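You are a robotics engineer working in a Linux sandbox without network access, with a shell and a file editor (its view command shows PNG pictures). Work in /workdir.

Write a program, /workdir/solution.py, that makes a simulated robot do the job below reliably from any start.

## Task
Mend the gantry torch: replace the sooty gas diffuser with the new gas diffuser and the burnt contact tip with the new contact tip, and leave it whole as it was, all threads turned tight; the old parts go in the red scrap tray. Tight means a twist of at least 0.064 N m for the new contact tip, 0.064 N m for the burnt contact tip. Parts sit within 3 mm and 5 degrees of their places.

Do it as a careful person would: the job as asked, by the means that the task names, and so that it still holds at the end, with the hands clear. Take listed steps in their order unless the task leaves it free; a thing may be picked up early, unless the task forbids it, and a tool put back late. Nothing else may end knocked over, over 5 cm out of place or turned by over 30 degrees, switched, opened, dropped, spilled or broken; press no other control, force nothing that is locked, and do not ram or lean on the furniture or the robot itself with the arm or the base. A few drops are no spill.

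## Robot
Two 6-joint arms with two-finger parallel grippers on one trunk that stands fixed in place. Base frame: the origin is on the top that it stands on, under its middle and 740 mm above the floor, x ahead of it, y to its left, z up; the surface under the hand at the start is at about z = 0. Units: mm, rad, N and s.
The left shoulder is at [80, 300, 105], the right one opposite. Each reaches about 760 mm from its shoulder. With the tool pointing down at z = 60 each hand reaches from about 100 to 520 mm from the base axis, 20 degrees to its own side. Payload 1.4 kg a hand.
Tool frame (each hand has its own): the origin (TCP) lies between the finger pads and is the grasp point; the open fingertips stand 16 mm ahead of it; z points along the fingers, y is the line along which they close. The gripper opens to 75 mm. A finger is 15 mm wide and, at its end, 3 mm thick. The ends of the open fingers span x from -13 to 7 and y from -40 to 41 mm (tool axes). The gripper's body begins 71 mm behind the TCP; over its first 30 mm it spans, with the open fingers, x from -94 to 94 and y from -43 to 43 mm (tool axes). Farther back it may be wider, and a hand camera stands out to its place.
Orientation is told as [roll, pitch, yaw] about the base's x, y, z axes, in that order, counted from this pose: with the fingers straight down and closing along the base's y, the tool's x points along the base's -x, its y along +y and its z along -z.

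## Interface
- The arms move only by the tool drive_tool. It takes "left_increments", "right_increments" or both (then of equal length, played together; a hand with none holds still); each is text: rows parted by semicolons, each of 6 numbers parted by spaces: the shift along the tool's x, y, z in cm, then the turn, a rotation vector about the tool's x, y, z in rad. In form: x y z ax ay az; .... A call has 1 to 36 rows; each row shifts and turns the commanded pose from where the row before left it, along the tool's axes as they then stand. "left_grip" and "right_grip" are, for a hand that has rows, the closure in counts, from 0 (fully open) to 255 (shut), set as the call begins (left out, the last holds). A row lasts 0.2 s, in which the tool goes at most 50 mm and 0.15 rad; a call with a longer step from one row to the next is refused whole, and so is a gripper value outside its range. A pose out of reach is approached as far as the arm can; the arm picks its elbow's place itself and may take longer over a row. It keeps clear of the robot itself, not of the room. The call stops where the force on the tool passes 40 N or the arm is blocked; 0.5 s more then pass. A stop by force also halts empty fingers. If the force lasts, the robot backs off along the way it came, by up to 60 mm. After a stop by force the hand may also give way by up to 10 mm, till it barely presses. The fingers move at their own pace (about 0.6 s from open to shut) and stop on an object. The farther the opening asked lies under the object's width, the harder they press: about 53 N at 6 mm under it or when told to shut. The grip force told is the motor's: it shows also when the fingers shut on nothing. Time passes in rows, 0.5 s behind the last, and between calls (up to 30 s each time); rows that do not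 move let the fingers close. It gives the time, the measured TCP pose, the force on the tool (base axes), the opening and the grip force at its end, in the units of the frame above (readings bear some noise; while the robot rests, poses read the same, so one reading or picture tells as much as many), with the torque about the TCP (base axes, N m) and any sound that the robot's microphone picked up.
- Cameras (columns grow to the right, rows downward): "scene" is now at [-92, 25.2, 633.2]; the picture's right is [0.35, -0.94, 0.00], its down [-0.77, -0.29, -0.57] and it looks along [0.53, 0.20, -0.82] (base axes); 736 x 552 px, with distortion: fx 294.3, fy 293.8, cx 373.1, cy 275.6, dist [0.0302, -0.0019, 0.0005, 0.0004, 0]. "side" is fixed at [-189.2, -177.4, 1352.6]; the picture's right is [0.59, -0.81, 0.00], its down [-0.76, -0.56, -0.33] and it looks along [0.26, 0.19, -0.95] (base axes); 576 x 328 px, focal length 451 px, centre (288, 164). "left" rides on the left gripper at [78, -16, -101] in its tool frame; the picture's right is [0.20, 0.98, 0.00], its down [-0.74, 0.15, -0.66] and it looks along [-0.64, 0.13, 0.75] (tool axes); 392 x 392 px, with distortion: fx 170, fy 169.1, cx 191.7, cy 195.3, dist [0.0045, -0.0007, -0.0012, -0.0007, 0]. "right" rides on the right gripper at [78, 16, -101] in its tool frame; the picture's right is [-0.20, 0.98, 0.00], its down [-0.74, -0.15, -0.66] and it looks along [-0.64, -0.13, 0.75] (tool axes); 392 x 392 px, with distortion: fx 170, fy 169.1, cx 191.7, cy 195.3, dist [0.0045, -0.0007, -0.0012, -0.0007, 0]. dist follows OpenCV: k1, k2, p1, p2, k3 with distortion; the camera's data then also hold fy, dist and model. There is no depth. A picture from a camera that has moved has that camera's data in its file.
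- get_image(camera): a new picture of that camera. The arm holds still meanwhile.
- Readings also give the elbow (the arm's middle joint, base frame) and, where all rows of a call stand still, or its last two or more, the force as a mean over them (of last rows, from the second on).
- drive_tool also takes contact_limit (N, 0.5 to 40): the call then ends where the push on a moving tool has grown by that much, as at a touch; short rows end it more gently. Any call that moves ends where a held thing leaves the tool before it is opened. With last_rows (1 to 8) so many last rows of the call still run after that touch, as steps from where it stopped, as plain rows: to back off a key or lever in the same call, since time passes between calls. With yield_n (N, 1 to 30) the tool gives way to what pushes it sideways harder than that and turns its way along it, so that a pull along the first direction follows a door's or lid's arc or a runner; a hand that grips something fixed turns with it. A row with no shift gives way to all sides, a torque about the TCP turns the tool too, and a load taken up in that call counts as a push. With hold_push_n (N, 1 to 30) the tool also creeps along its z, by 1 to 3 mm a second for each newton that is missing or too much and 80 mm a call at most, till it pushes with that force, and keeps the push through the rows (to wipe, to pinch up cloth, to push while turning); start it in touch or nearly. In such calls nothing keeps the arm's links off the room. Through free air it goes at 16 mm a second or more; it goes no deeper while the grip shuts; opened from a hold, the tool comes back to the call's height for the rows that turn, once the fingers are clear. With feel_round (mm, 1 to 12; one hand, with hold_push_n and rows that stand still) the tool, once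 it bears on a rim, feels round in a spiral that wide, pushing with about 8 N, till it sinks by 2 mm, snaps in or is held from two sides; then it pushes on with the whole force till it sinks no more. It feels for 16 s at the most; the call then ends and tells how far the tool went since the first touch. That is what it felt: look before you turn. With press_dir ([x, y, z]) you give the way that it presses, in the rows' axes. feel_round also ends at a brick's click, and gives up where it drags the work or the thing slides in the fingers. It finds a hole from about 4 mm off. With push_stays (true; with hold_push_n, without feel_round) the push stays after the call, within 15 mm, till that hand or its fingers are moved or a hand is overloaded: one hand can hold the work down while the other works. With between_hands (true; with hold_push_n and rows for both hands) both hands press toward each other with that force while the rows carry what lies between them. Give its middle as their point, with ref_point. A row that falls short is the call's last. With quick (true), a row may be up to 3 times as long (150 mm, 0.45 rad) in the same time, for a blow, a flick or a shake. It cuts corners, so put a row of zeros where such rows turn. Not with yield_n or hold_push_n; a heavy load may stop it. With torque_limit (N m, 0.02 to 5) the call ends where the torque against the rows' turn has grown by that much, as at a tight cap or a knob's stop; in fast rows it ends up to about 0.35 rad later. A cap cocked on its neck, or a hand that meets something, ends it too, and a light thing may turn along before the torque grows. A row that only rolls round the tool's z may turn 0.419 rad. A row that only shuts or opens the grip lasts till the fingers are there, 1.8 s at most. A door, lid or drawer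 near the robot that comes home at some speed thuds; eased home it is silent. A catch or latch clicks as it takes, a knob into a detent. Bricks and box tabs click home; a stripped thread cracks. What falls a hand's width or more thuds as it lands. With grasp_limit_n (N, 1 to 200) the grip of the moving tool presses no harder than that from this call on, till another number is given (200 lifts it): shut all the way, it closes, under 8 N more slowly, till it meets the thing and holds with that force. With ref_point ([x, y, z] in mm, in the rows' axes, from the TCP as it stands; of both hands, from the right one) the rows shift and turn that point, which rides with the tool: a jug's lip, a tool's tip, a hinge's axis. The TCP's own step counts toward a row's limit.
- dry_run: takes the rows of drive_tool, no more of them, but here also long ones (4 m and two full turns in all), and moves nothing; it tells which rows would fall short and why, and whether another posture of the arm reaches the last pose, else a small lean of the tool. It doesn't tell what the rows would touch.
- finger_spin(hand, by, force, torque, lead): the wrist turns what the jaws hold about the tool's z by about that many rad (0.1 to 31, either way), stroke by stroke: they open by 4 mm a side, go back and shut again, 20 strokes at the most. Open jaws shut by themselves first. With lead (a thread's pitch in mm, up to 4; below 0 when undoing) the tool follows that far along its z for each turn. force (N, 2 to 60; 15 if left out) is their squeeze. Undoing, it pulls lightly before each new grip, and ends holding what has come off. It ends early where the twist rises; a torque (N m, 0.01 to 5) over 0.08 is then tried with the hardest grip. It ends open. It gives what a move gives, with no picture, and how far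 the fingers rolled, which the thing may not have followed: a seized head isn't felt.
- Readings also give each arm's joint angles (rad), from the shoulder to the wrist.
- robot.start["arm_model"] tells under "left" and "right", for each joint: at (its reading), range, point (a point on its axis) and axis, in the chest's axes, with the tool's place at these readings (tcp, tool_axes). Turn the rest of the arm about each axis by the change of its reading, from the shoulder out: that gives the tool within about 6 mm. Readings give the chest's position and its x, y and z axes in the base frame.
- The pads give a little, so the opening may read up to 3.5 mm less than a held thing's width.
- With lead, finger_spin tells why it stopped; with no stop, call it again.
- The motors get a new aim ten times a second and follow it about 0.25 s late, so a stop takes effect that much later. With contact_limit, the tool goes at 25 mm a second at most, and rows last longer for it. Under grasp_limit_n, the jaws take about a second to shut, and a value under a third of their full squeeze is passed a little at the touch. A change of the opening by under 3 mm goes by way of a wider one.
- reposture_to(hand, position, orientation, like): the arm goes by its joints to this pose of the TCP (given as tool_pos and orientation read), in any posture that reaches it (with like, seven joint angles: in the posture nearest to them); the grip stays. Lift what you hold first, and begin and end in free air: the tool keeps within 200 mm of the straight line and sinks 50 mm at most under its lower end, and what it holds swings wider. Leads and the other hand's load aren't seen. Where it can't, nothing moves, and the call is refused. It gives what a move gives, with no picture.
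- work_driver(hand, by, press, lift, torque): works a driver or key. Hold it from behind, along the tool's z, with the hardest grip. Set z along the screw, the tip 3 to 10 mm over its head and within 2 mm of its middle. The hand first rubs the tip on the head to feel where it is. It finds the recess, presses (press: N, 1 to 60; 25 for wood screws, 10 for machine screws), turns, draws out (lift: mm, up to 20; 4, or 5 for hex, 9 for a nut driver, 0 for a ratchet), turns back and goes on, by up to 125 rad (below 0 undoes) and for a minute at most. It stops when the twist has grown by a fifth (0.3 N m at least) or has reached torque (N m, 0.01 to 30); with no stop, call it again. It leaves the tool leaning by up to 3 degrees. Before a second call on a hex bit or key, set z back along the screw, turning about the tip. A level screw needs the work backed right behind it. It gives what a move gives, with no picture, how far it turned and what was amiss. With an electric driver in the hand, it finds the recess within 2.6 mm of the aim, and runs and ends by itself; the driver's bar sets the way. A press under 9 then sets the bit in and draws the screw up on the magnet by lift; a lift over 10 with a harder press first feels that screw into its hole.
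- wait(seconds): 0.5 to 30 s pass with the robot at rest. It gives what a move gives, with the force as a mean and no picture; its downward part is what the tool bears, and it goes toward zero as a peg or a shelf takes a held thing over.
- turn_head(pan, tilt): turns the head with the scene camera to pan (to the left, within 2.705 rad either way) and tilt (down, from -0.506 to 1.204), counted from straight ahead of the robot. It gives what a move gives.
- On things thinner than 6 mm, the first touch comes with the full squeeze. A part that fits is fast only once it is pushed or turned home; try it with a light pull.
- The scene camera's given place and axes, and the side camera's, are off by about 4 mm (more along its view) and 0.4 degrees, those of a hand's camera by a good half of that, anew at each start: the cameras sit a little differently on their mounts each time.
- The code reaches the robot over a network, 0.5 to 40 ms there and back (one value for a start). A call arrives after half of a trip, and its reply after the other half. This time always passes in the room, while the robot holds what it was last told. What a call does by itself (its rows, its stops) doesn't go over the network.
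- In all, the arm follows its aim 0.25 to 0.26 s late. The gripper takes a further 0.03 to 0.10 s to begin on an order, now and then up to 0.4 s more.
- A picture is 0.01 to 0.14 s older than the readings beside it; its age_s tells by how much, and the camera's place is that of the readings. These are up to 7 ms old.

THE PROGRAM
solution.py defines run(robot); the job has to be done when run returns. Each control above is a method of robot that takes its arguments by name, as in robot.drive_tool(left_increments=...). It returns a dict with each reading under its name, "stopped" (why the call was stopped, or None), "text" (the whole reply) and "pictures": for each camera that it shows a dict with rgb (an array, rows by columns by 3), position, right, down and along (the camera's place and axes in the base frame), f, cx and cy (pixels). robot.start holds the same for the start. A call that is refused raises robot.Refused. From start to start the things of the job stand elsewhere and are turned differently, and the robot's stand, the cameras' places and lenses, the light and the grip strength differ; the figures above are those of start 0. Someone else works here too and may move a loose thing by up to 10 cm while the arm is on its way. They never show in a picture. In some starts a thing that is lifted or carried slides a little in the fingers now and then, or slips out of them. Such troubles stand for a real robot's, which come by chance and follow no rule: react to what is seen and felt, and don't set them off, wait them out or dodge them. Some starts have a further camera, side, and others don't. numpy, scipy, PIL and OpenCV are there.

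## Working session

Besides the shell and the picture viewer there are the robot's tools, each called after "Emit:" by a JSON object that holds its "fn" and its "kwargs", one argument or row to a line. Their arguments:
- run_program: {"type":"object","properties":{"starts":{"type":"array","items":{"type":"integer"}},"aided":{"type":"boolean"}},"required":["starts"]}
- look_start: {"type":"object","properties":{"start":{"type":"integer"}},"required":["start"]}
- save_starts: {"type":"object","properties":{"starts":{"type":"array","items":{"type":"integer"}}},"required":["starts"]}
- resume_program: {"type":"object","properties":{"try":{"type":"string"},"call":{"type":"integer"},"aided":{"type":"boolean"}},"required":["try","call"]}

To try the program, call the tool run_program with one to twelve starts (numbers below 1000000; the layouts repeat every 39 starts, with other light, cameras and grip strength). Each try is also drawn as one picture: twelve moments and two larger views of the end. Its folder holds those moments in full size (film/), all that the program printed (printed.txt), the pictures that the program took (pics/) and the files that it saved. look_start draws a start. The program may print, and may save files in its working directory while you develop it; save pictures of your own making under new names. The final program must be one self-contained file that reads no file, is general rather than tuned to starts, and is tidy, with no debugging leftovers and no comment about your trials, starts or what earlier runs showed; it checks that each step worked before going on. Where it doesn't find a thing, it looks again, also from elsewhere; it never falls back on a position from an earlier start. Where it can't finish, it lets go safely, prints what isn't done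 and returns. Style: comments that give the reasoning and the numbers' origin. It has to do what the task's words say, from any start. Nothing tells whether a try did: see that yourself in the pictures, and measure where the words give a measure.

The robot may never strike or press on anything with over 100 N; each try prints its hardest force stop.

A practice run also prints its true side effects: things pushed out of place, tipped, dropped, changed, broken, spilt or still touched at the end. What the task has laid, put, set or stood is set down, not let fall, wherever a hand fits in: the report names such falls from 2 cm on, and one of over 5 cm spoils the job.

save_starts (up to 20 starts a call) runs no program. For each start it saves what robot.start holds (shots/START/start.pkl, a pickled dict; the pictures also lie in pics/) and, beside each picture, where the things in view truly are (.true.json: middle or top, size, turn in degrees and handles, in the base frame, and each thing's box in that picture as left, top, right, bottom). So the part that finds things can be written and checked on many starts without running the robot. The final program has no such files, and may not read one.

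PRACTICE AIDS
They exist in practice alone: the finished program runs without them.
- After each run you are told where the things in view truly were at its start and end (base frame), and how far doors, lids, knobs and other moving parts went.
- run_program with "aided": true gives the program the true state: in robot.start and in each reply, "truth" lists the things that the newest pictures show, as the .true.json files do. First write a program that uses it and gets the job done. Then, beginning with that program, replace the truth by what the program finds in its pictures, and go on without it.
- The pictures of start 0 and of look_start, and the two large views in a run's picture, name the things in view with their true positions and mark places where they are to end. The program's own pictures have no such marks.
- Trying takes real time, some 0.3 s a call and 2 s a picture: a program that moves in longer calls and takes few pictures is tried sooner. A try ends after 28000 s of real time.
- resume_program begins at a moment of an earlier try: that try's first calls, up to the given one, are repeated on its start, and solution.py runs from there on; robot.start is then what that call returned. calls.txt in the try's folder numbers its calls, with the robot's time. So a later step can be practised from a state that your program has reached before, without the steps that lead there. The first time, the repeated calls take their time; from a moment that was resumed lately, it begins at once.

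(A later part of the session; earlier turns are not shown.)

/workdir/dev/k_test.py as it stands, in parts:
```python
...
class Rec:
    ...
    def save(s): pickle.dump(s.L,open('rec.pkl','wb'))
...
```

```bash
cd /workdir; sed -n 1840,2277p solution.py
```

```text
    def fetch(self, part, goals, upright=True, twist=0.0):
        """Gets a loose part into a hand that can bring it to one of goals(arm). Where no grip
        suits both places, the part is first laid out on open bench."""
        for _ in range(5):
            self.park()
            if part.standing:
                grips = grips_on(part, UPRIGHT_LEANS) + grips_on(part, CORNER_LEANS, CORNER_GRIP)
                choices = [grips, grips_on(part, CRAMPED_LEANS), grips_on(part, CRAMPED_CORNER_LEANS, CORNER_GRIP)]
            else:
                point = DEEP_GRIP if part.width > 15 else SHALLOW_GRIP
                choices = [grips_on(part, LYING_LEANS, point), grips_on(part, CRAMPED_LYING_LEANS, point),
                           grips_on(part, LYING_LEANS + CRAMPED_LYING_LEANS, point, SKEWS)]
                grips = grips_on(part, RAISING_LEANS, point) if upright else choices[0]
            try:
                with suppress(NoAccess):
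                    return self.pick_up(part, self.plans(part, grips, goals, twist))
                self.lay_out(part, self.stages(part, grips, goals, twist), choices)
            except Replan:
                self.rise()
        raise Trouble(f"no good grip on the {part.name} is found")

    def rise(self):
        """Takes any hand that is down among things straight up; where the robot's own body is in
        the way of that, back along the fingers and up."""
        for arm in self.arms:
            if not (is_parked(arm) and arm.in_step):
                hand = arm.hand
                over_torch = norm(hand[:2, 3]) < 40
                top = (222 if arm.load is self.nozzle else 175) if over_torch else 95
                ways = [UP - back * hand[:3, 2] for back in BACKINGS[:1 if over_torch else None]]
                for height, way in product(np.arange(top - hand[2, 3], 5, -15), ways):
                    path = arm.line(hand, pose(way * height / way[2]) @ hand, stride=12.0)
                    if in_range(path[-1]) and arm.allows(path, []):
                        arm.follow(path, free=False)
                        break
                if not arm.in_step:
                    arm.get_in_step()


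# ---------------------------------------------------------------------------
# The job
# ---------------------------------------------------------------------------

HOLDER_TOP, HOLDER_RADIUS = 101.0, 6.5
PITCH = 1.0  # mm; a right-hand thread of four turns
FIRST_TWIST = -np.radians(45)
# Places to try for an opening, in steps along and across the hand's heading. The camera
# measures a held part well across its line of sight, less well along it.
HOPS = [(0, 0), (0, 0), (1, 0), (-1, 0), (0, 0), (2, 0), (-2, 0), (0, 1), (0, -1),
        (1, 1), (-1, -1), (1, -1), (-1, 1), (3, 0), (-3, 0)]
HOP = 1.7  # mm; the chamfers catch a part from about 1.4 mm off
# Squeezed with 22 N, the hexagon slips round in the pads near 0.3 N m, which spares the
# thread. The twist is read to about 0.03 N m, so one that reads 0.17 N m over the joints'
# friction is well above the 0.064 N m that are asked.
TIGHTENING_FORCE, TIGHT_TWIST = 22, 0.17


class Job(Handler):
    # -- threads

    def turning_plans(self, part, way_round, goals=None):
        """Plans whose arc turns the tip by two flats, or by one where there is no room for that."""
        plans, opening = [], part.width + 17
        for rank, held in enumerate(grips_on(part, (0.28, 0.42, 0.18))):
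            for arm in self.arms:
                room = self.room(arm, part)
                ways = {way.spin: way for way in self.ways(room, part, part.frame, held, opening)}
                stranded = goals and not any(self.ways(room, part, goal, held, opening) for goal in goals(arm))
                for first, steps in np.ndindex(len(HEADINGS), 9):
                    arc = [ways.get(HEADINGS[(first + way_round * i) % len(HEADINGS)]) for i in range(steps + 1)]
                    if steps in (4, 8) and all(arc):
                        cost = np.mean([way.cost for way in arc]) + 3 * rank + 25 * (steps == 4) + 60 * bool(stranded)
                        plans.append(Plan(cost, arm, held, opening, arc[0], [way.hand for way in arc]))
        return sorted(plans, key=lambda plan: plan.cost)

    def holds_fast(self, arm):
        """A light pull: a thread keeps the hand within a millimetre, else it rises by 4 to 8."""
        arm.follow([arm.link], free=False)
        before = arm.hand
        arm.move(raised(before, 8), stride=4.0, free=False)
        return arm.hand[2, 3] - before[2, 3] < 2.8

    def swing_back(self, plan, arc):
        plan.arm.jaws(plan.opening)
        plan.arm.move(*arc[::-1], stride=35.0)

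    def unscrew(self, part, goals):
        """Turns the tip out stroke by stroke, and ends holding it."""
        plan = self.approach(part, self.turning_plans(part, 1, goals))
        arm, planned = plan.arm, part.frame[2, 3]
        gain = PITCH * (len(plan.arc) - 1) / len(HEADINGS)
        for stroke in range(int(8 * PITCH / gain)):
            arc = [raised(hand, part.frame[2, 3] - planned) for hand in plan.arc]
            if stroke % 4 == 0:
                self.look(arm)
            self.grip_on_torch(arm, part, arc[0], plan.held)
            arm.move(*[raised(hand, gain) for hand in arc[1:]], stride=35.0, free=False)
            part.frame = raised(part.frame, min(gain, part.seat + part.play - part.frame[2, 3]))
            if part.frame[2, 3] > part.seat + 2.5:
                held = inverse(arm.hand) @ part.frame
                if not self.holds_fast(arm):
                    part.frame = arm.hand @ held
                    self.lift(arm, part, raised(arc[-1], 45))
                    return arm
            arm.follow([arm.link], free=False)
            self.swing_back(plan, arc[:-1])
        raise Trouble(f"the {part.name} does not come out")

    def tighten(self, part):
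        """Turns the tip in until two strokes in a row meet the twist of its seat."""
        plan = self.approach(part, self.turning_plans(part, -1))
        arm, planned, felt = plan.arm, part.frame[2, 3], 0
        gain = PITCH * (len(plan.arc) - 1) / len(HEADINGS)

        def twist_at(hand):
            arm.move(hand, stride=35.0, free=False)
            return arm.reply[arm.name + "_ft_torque"][2]

        self.look(arm)
        arm.move(plan.arc[0], stride=10.0)
        friction = max(np.mean([twist_at(hand) for hand in plan.arc[1:]]), 0.03)  # with open jaws
        self.swing_back(plan, plan.arc[:-1])
        for stroke in range(int(8 * PITCH / gain)):
            arc = [raised(hand, part.frame[2, 3] - planned) for hand in plan.arc]
            if stroke % 4 == 3:
                self.look(arm)
            overdue = stroke * gain > part.play + 1  # then the pads may be slipping early
            self.grip_on_torch(arm, part, arc[0], plan.held, TIGHTENING_FORCE * (1.6 if overdue else 1))
            if part.frame[2, 3] > part.seat + 1.2:
                step = len(arc) - 1
                arm.move(*[raised(hand, -1.5) for hand in arc[1:]], stride=35.0, free=False)
            else:  # the twist shows for some 20 degrees before the hexagon slips; it is read every 15
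                for step in range(1, len(arc)):
                    twist = twist_at(raised(arc[step], -1.5)) - friction
                    if twist > TIGHT_TWIST:
                        break
                felt = felt + 1 if twist > TIGHT_TWIST else 0
            part.frame = raised(part.frame, max(-gain, part.seat - part.frame[2, 3]))
            if felt == 2:
                arm.jaws(plan.opening)
                arm.move(raised(arm.hand, 45), stride=12.0)
                return arm
            self.swing_back(plan, arc[:step])
        raise Trouble(f"the {part.name} does not get tight")

    # -- putting parts on

    def foot_height(self, arm):
        return (arm.hand @ arm.held)[2, 3]

    def tries(self, arm, entry, depth, twist=0.0):
        """Brings the load over the torch and lowers it at one place after another, aiming
        `depth` below the height `entry` at which it may catch. Yields each time, with the
        hand's pose for its foot at height 0."""
        part = arm.load
        _, way, _ = self.bring(arm, [part.home], twist)
        clear = max(entry, *(other.seat + other.length for other in self.things if other.mounted), HOLDER_TOP) + 5
        for count, offset in enumerate(HOPS):
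            if count in (5, 10):  # it may have slid since it was measured
                arm.move(raised(arm.hand, way.hover[2, 3] - arm.hand[2, 3]), stride=10.0)
                self.measure_load(arm, self.look(arm))
            hand = about_axis(way.spin) @ pose((*HOP * np.array(offset), 0)) @ inverse(arm.held)
            if count % 5 == 0:
                arm.move(raised(hand, clear + 7), stride=10.0)  # untrimmed, a move may end so much too low
                self.look(arm)
                arm.settle(raised(hand, clear), 0.8, arm.held[:3, 3])
            arm.move(raised(hand, entry + 4), stride=10.0)
            arm.settle(raised(hand, entry + 4), 0.5, arm.held[:3, 3], height=1.2)
            arm.move(raised(hand, entry - depth), stride=3.0, free=False)
            self.check_grip(arm, part)
            stopped_at = self.foot_height(arm)
            yield hand
            if count < 2 and abs(stopped_at - entry) < 4:
                # It stood on the rim, whose height is known. That tells where it sits along the
                # camera's line of sight (doubt 2 mm; the height is felt to 0.5 mm).
                sight = unit(carry(arm.held, part.middle) - arm.mount[:3, 3])
                rise = sight @ hand[2, :3]
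                arm.held = pose(sight * (entry - stopped_at) * rise / (rise**2 + (0.5 / 2) ** 2)) @ arm.held
            arm.move(raised(arm.hand, entry + 5 - self.foot_height(arm)), stride=4.0, free=False)
        raise Trouble(f"the {part.name} does not go on")

    def leave_mounted(self, arm):
        part = arm.load
        part.mounted, part.frame = True, raised(part.home, part.play)
        self.let_go(arm, part, 55 * UP)

    def slide_on(self, arm, entry):
        """Slides the diffuser or the nozzle down the torch until it rests."""
        part = arm.load
        rest, jams = part.seat + part.play, 0
        for hand in self.tries(arm, entry, 8):
            if self.foot_height(arm) < entry - 2.8:  # on the rim it reads within 2 mm of the rim's height
                arm.move(raised(hand, rest - 3), stride=4.0, free=False)
                if self.foot_height(arm) < rest + 5:
                    return self.leave_mounted(arm)
                jams += 1
                if jams == 4:  # it is held aslant, and wants a fresh grip
                    raise Trouble(f"the {part.name} jams on the way down")

    def start_thread(self, arm):
        """Sets the tip into the holder and turns it, until a pull shows that the thread has it."""
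        for hand in self.tries(arm, HOLDER_TOP, 7, FIRST_TWIST):
            if norm((arm.hand @ arm.held - hand @ arm.held)[:2, 3]) < 3.2:  # else it has skidded on the rim
                arm.move(*[about_axis(FIRST_TWIST * i / 3) @ raised(hand, HOLDER_TOP - 7) for i in (1, 2, 3)], free=False)
            if self.holds_fast(arm):
                return self.leave_mounted(arm)

    def press_home(self, part):
        """Takes a fresh, centred grip and presses the nozzle over its O-rings. The joints give,
        so the aim goes ever deeper: one step beyond the snap, or to twice the rings' force."""
        # Under a lean of more than 0.28, the wrist gives enough to cock the nozzle.
        leans, opening = (0.15, 0.22, 0.28, 0.35, 0.42), part.width + 18
        plans = [Plan(way.cost + 100 * max(lean - 0.28, 0), arm, held, opening, way)
                 for lean, held in zip(leans, grips_on(part, leans)) for arm in self.arms
                 for way in self.ways(self.room(arm, part), part, part.frame, held, opening, empty=True)]
        plan = self.approach(part, sorted(plans, key=lambda plan: plan.cost))
        arm, hand = plan.arm, plan.way.hand
        self.look(arm)
        self.grip_on_torch(arm, part, hand, plan.held, 40)
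        snapped = False
        for depth in range(14, 50, 5):
            arm.move(raised(hand, -depth), stride=4.0, free=False)
            if snapped or arm.reply[arm.name + "_ft_force"][2] > 24:
                break
            snapped = "snap" in arm.reply["text"]
        snapped = snapped or "snap" in arm.reply["text"]
        self.let_go(arm, part, 55 * UP)
        return arm, snapped

    # -- the steps; each takes up from wherever an earlier go at it ended

    def locate(self, part):
        """Brings the knowledge of the bench up to date, and finds the part if it is lost."""
        if part.frame is not None:
            self.survey()
            return
        try:
            self.search(part, self.lost_over_torch)
        except Trouble:
            if part is not self.old_diffuser or self.nozzle.mounted:
                raise
            self.uncover(part)

    def uncover(self, part):
        """The diffuser sits loose inside the nozzle, which can take it along to the bench and
        then stands over it. So the nozzle is set somewhere else."""
        self.locate(self.nozzle)
        arm = self.fetch(self.nozzle, lambda arm: self.spots_for(arm, self.nozzle, [pose()]))
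        part.frame = pose((arm.hand @ arm.held)[:3, 3] * FLAT)  # keeps that place free
        try:
            self.put_aside(arm)
        finally:
            part.frame = None
        self.search(part)

    def face_torch(self):
        for arm in self.arms:
            if self.vantage(arm, np.zeros(3), 175, margin=5):
                return arm
        raise Trouble("no hand gets a view of the torch")

    def check_on_torch(self, arm, part, expected):
        share = self.share_seen(self.look(arm), part, part.frame if expected else part.home)
        if (share > 0.5) != expected:
            part.mounted, part.frame = False, None
            raise Trouble(f"the {part.name} is {'not' if expected else 'still'} on the torch")

    def holder_bare(self, view):
        """Whether the holder's brass shows (coolness under -0.4) where the diffuser (over 0.2) would hide it."""
        front = unit(view.eye * FLAT) * HOLDER_RADIUS
        points = [turn(UP * angle) @ front + height * UP for angle in (-0.6, 0, 0.6) for height in (83, 87, 91, 95)]
        return map_coordinates(tones(view)[1], view.project(points).T[::-1], order=1).mean() < -0.1

    def take_nozzle_off(self):
        """The loose diffuser can wedge in the nozzle and come along, only to drop out on the way.
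        Then the nozzle goes back on, which strings the diffuser on the tip again, for a fresh pull."""
        part, pulls = self.nozzle, 0
        self.locate(part)
        while part.mounted:
            plans = self.plans(part, grips_on(part, UPRIGHT_LEANS[:4]), lambda arm: self.spots_for(arm, part, [pose()]))
            arm, pulls = self.take_off(part, plans), pulls + 1
            view = self.look(arm)
            self.measure_load(arm, view)
            short = self.old_tip.seat + self.old_tip.length + 15 - self.foot_height(arm)
            if short > 0:  # it has slid in the fingers, and would catch on the tip
                arm.move(raised(arm.hand, short), stride=10.0, free=False)
            if pulls < 3 and self.holder_bare(view):
                self.slide_on(arm, self.old_diffuser.seat + self.old_diffuser.length)
            else:
                self.put_aside(arm)
                self.search(part)

    def tray_spots(self, arm, part):
        """Places in the tray for a part, standing or lying as it is now."""
        frame = arm.hand @ arm.held if arm.load is part else part.frame
        return [self.tray.frame @ pose((0, y, Tray.FLOOR) - carry(posture, part.middle) * FLAT) @ posture
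                for y in (-30, 30, 0) for posture in (part.postures[:1] if frame[2, 2] > 0.7 else part.postures[1::6])]

    def scrap(self, part):
        self.locate(part)
        if self.tray.frame is None:
            self.search(self.tray)
        if self.in_tray(part):
            return

        def goals(arm):
            return self.tray_spots(arm, part)

        if not part.mounted:
            arm = self.fetch(part, goals, upright=False)
        elif part is self.old_tip:
            arm = self.unscrew(part, goals)
        else:
            arm = self.take_off(part, self.plans(part, grips_on(part, UPRIGHT_LEANS[:4]), goals))
        for _ in range(4):
            goal, way, view = self.bring(arm, goals(arm), count=len(goals(arm)))
            expected = self.tray.frame
            if not self.sees(view, self.tray, arm):
                self.search(self.tray)
            elif norm((self.tray.frame - expected)[:3, 3]) < 8:
                break
        else:
            raise Trouble("the scrap tray is not where it seemed")
        self.set_down(arm, goal, way)
        self.check_scrapped(arm, part)

    def check_scrapped(self, arm, part):
        view = self.look(arm)
        shown = self.shown(view, arm, part)  # the other scrap may stand in front of it
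        floor = painted(view, [Solid(pose(part.frame[:3, 3]), 0, 10, radius=40).outline()])
        size = (painted(view, [carry(part.frame, piece) for piece in part.pieces]) * shown).sum()
        if (soot(*tones(view)) * floor * shown).sum() < 0.2 * size:
            part.frame = None
            raise Trouble(f"the {part.name} is not seen in the tray")

    def fit_diffuser(self):
        part = self.new_diffuser
        self.locate(part)
        if part.mounted:
            arm = self.face_torch()
        else:
            arm = self.fetch(part, lambda arm: [part.home])
            self.slide_on(arm, HOLDER_TOP)
        self.check_on_torch(arm, part, True)

    def fit_tip(self):
        part = self.new_tip
        self.locate(part)
        if not part.mounted:
            self.start_thread(self.fetch(part, lambda arm: [part.home], twist=FIRST_TWIST))
            self.park()
        self.check_on_torch(self.tighten(part), part, True)

    def fit_nozzle(self):
        part = self.nozzle
        self.locate(part)
        if not part.mounted:
            self.slide_on(self.fetch(part, lambda arm: [part.home]), self.new_diffuser.seat + self.new_diffuser.length)
            self.park()
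        arm, snapped = self.press_home(part)
        frame, agreeing = part.fit_outline(self.look(arm), arm, raised(part.home, 3), (0.5, 0.5, 6, 0.01, 0.01))
        proud = max(frame[2, 3] - part.seat, 0)  # a picture tells it to some 2 mm
        part.frame = raised(part.home, proud)
        if agreeing < 30:
            self.check_on_torch(arm, part, True)
        if proud > (5 if snapped else 2.5):
            raise Trouble("the nozzle is not home")

    def finish(self):
        """A last look at the bench, in case someone has taken the scrap out again."""
        self.scrap(self.old_tip)
        self.scrap(self.old_diffuser)
        self.park()

    def recover(self):
        """After trouble: whatever is still held is set down, and the arms are parked."""
        if self.base is None:
            return
        reply = self.robot.wait(seconds=1.5)  # jaws that have lost their part are shut by then
        for arm in self.arms:
            arm.take(reply)
            near_torch = norm(arm.hand[:2, 3]) < 40
            if not is_parked(arm):
                self.lost_over_torch |= near_torch
                arm.troubled.append(arm.link)
            if arm.load and not arm.holds(arm.load):
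                arm.load = None
            if arm.squeezes and not arm.load and (near_torch or arm.hand[2, 3] < self.nozzle.length):
                arm.jaws(arm.opening + 12)
        self.rise()
        self.park()
        for arm in self.arms:
            if arm.load:
                self.put_aside(arm)
        self.park()

    def prepare(self):
        if self.base is None:
            self.set_up()
        for arm in self.arms:
            if not arm.calibrated:
                self.calibrate(arm)
        for thing in self.tray, self.new_tip, self.new_diffuser:
            if thing.frame is None:
                self.search(thing)

    def attempt(self, name, step):
        self.lost_over_torch = False  # whether a missing part may have stayed on the torch
        for count in range(6):
            try:
                if count:
                    self.recover()
                step()
                return True
            except (Trouble, self.robot.Refused) as trouble:
                print(f"Trouble in the step '{name}': {trouble}")
        return False

    def run(self):
        steps = [("find the torch, the tray and the new parts", self.prepare),
                 ("take the nozzle off", self.take_nozzle_off),
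                 ("put the burnt contact tip in the scrap tray", lambda: self.scrap(self.old_tip)),
                 ("put the sooty gas diffuser in the scrap tray", lambda: self.scrap(self.old_diffuser)),
                 ("fit the new gas diffuser", self.fit_diffuser),
                 ("screw the new contact tip in tight", self.fit_tip),
                 ("put the nozzle back on", self.fit_nozzle),
                 ("check the scrap and take the hands clear", self.finish)]
        for index, (name, step) in enumerate(steps):
            if not self.attempt(name, step):
                self.attempt("let go safely", self.recover)
                print("Not done:", "; ".join(name for name, _ in steps[index:]))
                return
        print("The torch is mended.")


def run(robot):
    Job(robot).run()
```

Emit:
{"fn": "run_program", "kwargs": {
  "starts": [840,843,846,849,852,855,858,861,864,867,870,873]
}}

```text
start 840: the program ran to its end; ended at 1014 s after 480 calls; force stops 0; side effects: none; picture: runs/076_start840/film.png
truly, at the start (base frame, mm): new gas diffuser middle [147.0, 83.0, 10.0], turned 8.0 degrees; new contact tip middle [347.0, -121.0, 23.0], turned 115.0 degrees; long copper nozzle middle [280.0, 10.0, 103.0], turned -90.0 degrees; scrap top [270.0, 310.0, 4.0], turned -90.0 degrees; red scrap tray middle [270.0, 310.0, 16.0], turned -90.0 degrees; leaflet middle [503.0, 37.0, 133.0], turned -83.0 degrees
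truly, at the end (base frame, mm): new gas diffuser middle [280.0, 10.0, 89.0], turned 24.0 degrees; new contact tip middle [280.0, 10.0, 117.0], turned 131.0 degrees; long copper nozzle middle [280.0, 10.0, 103.0], turned -89.0 degrees; sooty gas diffuser middle [270.0, 272.0, 14.0], turned -106.0 degrees; burnt contact tip middle [268.0, 313.0, 27.0], turned 29.0 degrees; scrap top [270.0, 310.0, 4.0], turned -90.0 degrees; red scrap tray middle [270.0, 310.0, 16.0], turned -90.0 degrees
The torch is mended.

start 843: the program ran to its end; ended at 1013 s after 483 calls; force stops 0; side effects: none; picture: runs/076_start843/film.png
truly, at the start (base frame, mm): new gas diffuser middle [217.0, -117.0, 10.0], turned 46.0 degrees; new contact tip middle [119.0, 19.0, 23.0], turned 94.0 degrees; long copper nozzle middle [280.0, -40.0, 103.0], turned -90.0 degrees; burnt contact tip middle [280.0, -40.0, 117.0], turned -90.0 degrees; scrap top [270.0, 260.0, 4.0], turned -90.0 degrees; red scrap tray middle [270.0, 260.0, 16.0], turned -90.0 degrees; leaflet middle [438.0, 74.0, 133.0], turned -89.0 degrees
truly, at the end (base frame, mm): new gas diffuser middle [280.0, -40.0, 89.0], turned 48.0 degrees; new contact tip middle [280.0, -40.0, 117.0], turned 61.0 degrees; long copper nozzle middle [280.0, -40.0, 103.0], turned -91.0 degrees; sooty gas diffuser middle [274.0, 291.0, 14.0], turned -30.0 degrees; burnt contact tip middle [274.0, 230.0, 27.0], turned 0.0 degrees; scrap top [272.0, 260.0, 4.0], turned -90.0 degrees; red scrap tray middle [272.0, 260.0, 16.0], turned -90.0 degrees; leaflet middle [438.0, 74.0, 133.0], turned -89.0 degrees
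The torch is mended.

start 846: the program ran to its end; ended at 949 s after 444 calls; force stops 0; side effects: none; picture: runs/076_start846/film.png
truly, at the start (base frame, mm): new gas diffuser middle [357.0, -194.0, 10.0], turned 85.0 degrees; new contact tip middle [238.0, -217.0, 23.0], turned -18.0 degrees; long copper nozzle middle [280.0, -40.0, 103.0], turned -90.0 degrees; scrap top [270.0, 260.0, 4.0], turned -90.0 degrees; red scrap tray middle [270.0, 260.0, 16.0], turned -90.0 degrees; leaflet middle [507.0, 95.0, 133.0], turned -100.0 degrees
truly, at the end (base frame, mm): new gas diffuser middle [280.0, -40.0, 89.0], turned 115.0 degrees; long copper nozzle middle [280.0, -40.0, 103.0], turned -91.0 degrees; sooty gas diffuser middle [274.0, 294.0, 14.0], turned -30.0 degrees; burnt contact tip middle [272.0, 233.0, 27.0], turned 22.0 degrees; scrap top [273.0, 259.0, 4.0], turned -90.0 degrees; red scrap tray middle [273.0, 259.0, 16.0], turned -90.0 degrees; leaflet middle [507.0, 95.0, 133.0], turned -100.0 degrees
The torch is mended.

start 849: the program ran to its end; ended at 989 s after 467 calls; force stops 0; side effects: none; picture: runs/076_start849/film.png
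truly, at the start (base frame, mm): new gas diffuser middle [196.0, -216.0, 10.0], turned 108.0 degrees; new contact tip middle [241.0, -206.0, 23.0], turned -5.0 degrees; long copper nozzle middle [280.0, -140.0, 103.0], turned -90.0 degrees; scrap top [270.0, 160.0, 4.0], turned -90.0 degrees; leaflet middle [504.0, -181.0, 133.0], turned -72.0 degrees; red scrap tray middle [270.0, 160.0, 16.0], turned -90.0 degrees
truly, at the end (base frame, mm): new gas diffuser middle [280.0, -140.0, 89.0], turned 169.0 degrees; new contact tip middle [280.0, -140.0, 117.0], turned 45.0 degrees; long copper nozzle middle [280.0, -140.0, 103.0], turned -91.0 degrees; sooty gas diffuser middle [273.0, 160.0, 14.0], turned -62.0 degrees; burnt contact tip middle [272.0, 126.0, 27.0], turned 0.0 degrees; scrap top [271.0, 161.0, 4.0], turned -90.0 degrees; red scrap tray middle [271.0, 161.0, 16.0], turned -90.0 degrees; leaflet middle [504.0, -181.0, 133.0], turned -72.0 degrees
The torch is mended.

start 852: the program ran to its end; ended at 977 s after 456 calls; force stops 0; side effects: none; picture: runs/076_start852/film.png
truly, at the start (base frame, mm): new gas diffuser middle [118.0, -148.0, 10.0], turned -20.0 degrees; new contact tip middle [31.0, -119.0, 23.0], turned -138.0 degrees; long copper nozzle middle [180.0, -40.0, 103.0], turned -90.0 degrees; burnt contact tip middle [180.0, -40.0, 117.0], turned -90.0 degrees; scrap top [170.0, 260.0, 4.0], turned -90.0 degrees; leaflet middle [377.0, 46.0, 133.0], turned -90.0 degrees; red scrap tray middle [170.0, 260.0, 16.0], turned -90.0 degrees
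truly, at the end (base frame, mm): new gas diffuser middle [180.0, -40.0, 89.0], turned 9.0 degrees; new contact tip middle [180.0, -40.0, 117.0], turned 139.0 degrees; long copper nozzle middle [180.0, -40.0, 103.0], turned -90.0 degrees; sooty gas diffuser middle [175.0, 293.0, 14.0], turned 28.0 degrees; burnt contact tip middle [176.0, 231.0, 27.0], turned 0.0 degrees; scrap top [170.0, 260.0, 4.0], turned -90.0 degrees; red scrap tray middle [170.0, 260.0, 16.0], turned -90.0 degrees; leaflet middle [377.0, 46.0, 133.0], turned -90.0 degrees
The torch is mended.

start 855: the program ran to its end; ended at 1103 s after 532 calls; force stops 0; side effects: none; picture: runs/076_start855/film.png
truly, at the start (base frame, mm): new gas diffuser middle [146.0, -40.0, 10.0], turned -111.0 degrees; new contact tip middle [256.0, -231.0, 23.0], turned 104.0 degrees; long copper nozzle middle [280.0, -40.0, 103.0], turned -90.0 degrees; scrap top [270.0, 260.0, 4.0], turned -90.0 degrees; red scrap tray middle [270.0, 260.0, 16.0], turned -90.0 degrees; leaflet middle [519.0, 70.0, 133.0], turned -99.0 degrees
truly, at the end (base frame, mm): new gas diffuser middle [280.0, -40.0, 89.0], turned -143.0 degrees; new contact tip middle [280.0, -40.0, 117.0], turned 165.0 degrees; long copper nozzle middle [280.0, -40.0, 103.0], turned -90.0 degrees; sooty gas diffuser middle [273.0, 290.0, 14.0], turned -75.0 degrees; burnt contact tip middle [273.0, 230.0, 27.0], turned -1.0 degrees; scrap top [271.0, 260.0, 4.0], turned -90.0 degrees; red scrap tray middle [271.0, 260.0, 16.0], turned -90.0 degrees
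The torch is mended.

start 858: the program ran to its end; ended at 952 s after 454 calls; force stops 0; side effects: none; picture: runs/076_start858/film.png
truly, at the start (base frame, mm): new gas diffuser middle [242.0, -202.0, 10.0], turned 155.0 degrees; new contact tip middle [310.0, -40.0, 23.0], turned -57.0 degrees; long copper nozzle middle [280.0, 60.0, 103.0], turned -90.0 degrees; scrap top [270.0, 360.0, 4.0], turned -90.0 degrees; red scrap tray middle [270.0, 360.0, 16.0], turned -90.0 degrees; leaflet middle [486.0, 87.0, 133.0], turned -86.0 degrees
truly, at the end (base frame, mm): new gas diffuser middle [280.0, 60.0, 89.0], turned 154.0 degrees; new contact tip middle [280.0, 60.0, 117.0], turned -54.0 degrees; long copper nozzle middle [280.0, 61.0, 103.0], turned -89.0 degrees; sooty gas diffuser middle [270.0, 332.0, 14.0], turned 11.0 degrees; burnt contact tip middle [274.0, 390.0, 27.0], turned 15.0 degrees; scrap top [270.0, 360.0, 4.0], turned -90.0 degrees; red scrap tray middle [270.0, 360.0, 16.0], turned -90.0 degrees; leaflet middle [486.0, 87.0, 133.0], turned -86.0 degrees
The torch is mended.

start 861: the program ran to its end; ended at 1125 s after 539 calls; force stops 0; side effects: none; picture: runs/076_start861/film.png
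truly, at the start (base frame, mm): new gas diffuser middle [437.0, -233.0, 10.0], turned -138.0 degrees; new contact tip middle [328.0, -123.0, 23.0], turned 144.0 degrees; long copper nozzle middle [280.0, -40.0, 103.0], turned -90.0 degrees; scrap top [270.0, 260.0, 4.0], turned -90.0 degrees; red scrap tray middle [270.0, 260.0, 16.0], turned -90.0 degrees; leaflet middle [448.0, 128.0, 133.0], turned -86.0 degrees
truly, at the end (base frame, mm): new gas diffuser middle [280.0, -40.0, 89.0], turned -91.0 degrees; long copper nozzle middle [280.0, -41.0, 103.0], turned -91.0 degrees; sooty gas diffuser middle [279.0, 292.0, 14.0], turned -16.0 degrees; burnt contact tip middle [277.0, 232.0, 27.0], turned 1.0 degrees; scrap top [272.0, 260.0, 4.0], turned -90.0 degrees; red scrap tray middle [272.0, 260.0, 16.0], turned -90.0 degrees; leaflet middle [448.0, 128.0, 133.0], turned -86.0 degrees
Trouble in the step 'fit the new gas diffuser': the new gas diffuser is no longer there
The torch is mended.

start 864: the program ran to its end; ended at 1039 s after 500 calls; force stops 0; side effects: none; picture: runs/076_start864/film.png
truly, at the start (base frame, mm): new gas diffuser middle [153.0, -72.0, 10.0], turned -24.0 degrees; new contact tip middle [283.0, -249.0, 23.0], turned -56.0 degrees; long copper nozzle middle [280.0, -140.0, 103.0], turned -90.0 degrees; scrap top [270.0, 160.0, 4.0], turned -90.0 degrees; red scrap tray middle [270.0, 160.0, 16.0], turned -90.0 degrees; leaflet middle [512.0, 4.0, 133.0], turned -105.0 degrees
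truly, at the end (base frame, mm): new gas diffuser middle [280.0, -140.0, 89.0], turned -43.0 degrees; new contact tip middle [280.0, -140.0, 117.0], turned -35.0 degrees; long copper nozzle middle [281.0, -139.0, 103.0], turned -90.0 degrees; sooty gas diffuser middle [273.0, 162.0, 14.0], turned -47.0 degrees; burnt contact tip middle [272.0, 129.0, 27.0], turned -1.0 degrees; scrap top [270.0, 160.0, 4.0], turned -90.0 degrees; red scrap tray middle [270.0, 160.0, 16.0], turned -90.0 degrees
The torch is mended.

start 867: the program ran to its end; ended at 1011 s after 478 calls; force stops 0; side effects: none; picture: runs/076_start867/film.png
truly, at the start (base frame, mm): new gas diffuser middle [112.0, -119.0, 10.0], turned -53.0 degrees; new contact tip middle [290.0, -189.0, 23.0], turned -83.0 degrees; long copper nozzle middle [280.0, -40.0, 103.0], turned -90.0 degrees; scrap top [270.0, 260.0, 4.0], turned -90.0 degrees; red scrap tray middle [270.0, 260.0, 16.0], turned -90.0 degrees; leaflet middle [512.0, 71.0, 133.0], turned -75.0 degrees
truly, at the end (base frame, mm): new gas diffuser middle [280.0, -40.0, 89.0], turned -38.0 degrees; new contact tip middle [280.0, -40.0, 117.0], turned -118.0 degrees; long copper nozzle middle [280.0, -40.0, 103.0], turned -93.0 degrees; sooty gas diffuser middle [273.0, 291.0, 14.0], turned -33.0 degrees; burnt contact tip middle [272.0, 233.0, 27.0], turned 24.0 degrees; scrap top [272.0, 260.0, 4.0], turned -90.0 degrees; red scrap tray middle [272.0, 260.0, 16.0], turned -90.0 degrees
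The torch is mended.

start 870: the program ran to its end; ended at 1068 s after 499 calls; force stops 0; side effects: none; picture: runs/076_start870/film.png
truly, at the start (base frame, mm): new gas diffuser middle [91.0, -148.0, 10.0], turned 175.0 degrees; new contact tip middle [176.0, -408.0, 23.0], turned 4.0 degrees; long copper nozzle middle [230.0, -140.0, 103.0], turned -90.0 degrees; burnt contact tip middle [230.0, -140.0, 117.0], turned -90.0 degrees; scrap top [220.0, 160.0, 4.0], turned -90.0 degrees; leaflet middle [459.0, -160.0, 133.0], turned -85.0 degrees; red scrap tray middle [220.0, 160.0, 16.0], turned -90.0 degrees
truly, at the end (base frame, mm): new gas diffuser middle [230.0, -140.0, 89.0], turned 85.0 degrees; new contact tip middle [230.0, -140.0, 117.0], turned 51.0 degrees; long copper nozzle middle [230.0, -141.0, 103.0], turned -90.0 degrees; sooty gas diffuser middle [222.0, 192.0, 14.0], turned -90.0 degrees; burnt contact tip middle [224.0, 131.0, 27.0], turned -106.0 degrees; scrap top [220.0, 160.0, 4.0], turned -90.0 degrees; red scrap tray middle [220.0, 160.0, 16.0], turned -90.0 degrees; leaflet middle [459.0, -160.0, 133.0], turned -85.0 degrees
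The torch is mended.

start 873: the program ran to its end; ended at 964 s after 463 calls; force stops 0; side effects: none; picture: runs/076_start873/film.png
truly, at the start (base frame, mm): new gas diffuser middle [158.0, -36.0, 10.0], turned 58.0 degrees; new contact tip middle [379.0, -206.0, 23.0], turned -18.0 degrees; long copper nozzle middle [280.0, -40.0, 103.0], turned -90.0 degrees; scrap top [270.0, 260.0, 4.0], turned -90.0 degrees; red scrap tray middle [270.0, 260.0, 16.0], turned -90.0 degrees; leaflet middle [514.0, 21.0, 133.0], turned -94.0 degrees
truly, at the end (base frame, mm): new gas diffuser middle [280.0, -40.0, 89.0], turned 73.0 degrees; new contact tip middle [280.0, -40.0, 117.0], turned -22.0 degrees; long copper nozzle middle [280.0, -40.0, 103.0], turned -90.0 degrees; sooty gas diffuser middle [274.0, 290.0, 14.0], turned -33.0 degrees; burnt contact tip middle [269.0, 231.0, 27.0], turned 15.0 degrees; scrap top [273.0, 260.0, 4.0], turned -90.0 degrees; red scrap tray middle [273.0, 260.0, 16.0], turned -90.0 degrees
The torch is mended.
```

```bash
cd /workdir/runs; for d in 076_start846 076_start861; do ls $d/pics | grep png | tail -14 | tr '\n' ' '; echo; done; ls 075_start824/pics | grep png | head -20 | tr '\n' ' '
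python3 - <<'E'
import glob
from PIL import Image, ImageDraw
rows=[]
for d in ['076_start846','076_start861']:
    f=sorted(p for p in glob.glob(d+'/pics/*.png') if 'left' in p or 'right' in p)
    rows.append([f[i] for i in (-7,-4,-2,-1)])
f=sorted(p for p in glob.glob('075_start824/pics/*.png') if ('left' in p or 'right' in p) and not p.split('/')[-1].startswith('000'))
rows.append(f[6:10])
W=392
im=Image.new('RGB',(4*W,3*W))
for r,row in enumerate(rows):
    for c,p in enumerate(row):
        a=Image.open(p).convert('RGB').resize((W,W)); ImageDraw.Draw(a).text((4,4),p,fill=(255,255,0)); im.paste(a,(c*W,r*W))
im.save('/workdir/pics/check_end.png')
E
```

```text
312_right.png 342_right.png 367_right.png 408_right.png 431_right.png 434_scene.png 439_right.png 441_right.png 449_right.png 451_right.png 469_right.png 488_right.png 491_scene.png 492_scene.png 
368_right.png 403_right.png 431_right.png 475_right.png 509_right.png 512_scene.png 516_right.png 518_right.png 526_right.png 528_right.png 565_right.png 585_right.png 588_scene.png 589_scene.png 
000_left.png 000_right.png 000_scene.png 000_side.png 010_scene.png 014_right.png 018_right.png 023_right.png 031_left.png 035_left.png 038_left.png 043_scene.png 048_left.png 072_left.png 082_scene.png 083_scene.png 088_right.png 125_right.png 161_right.png 214_right.png 
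```

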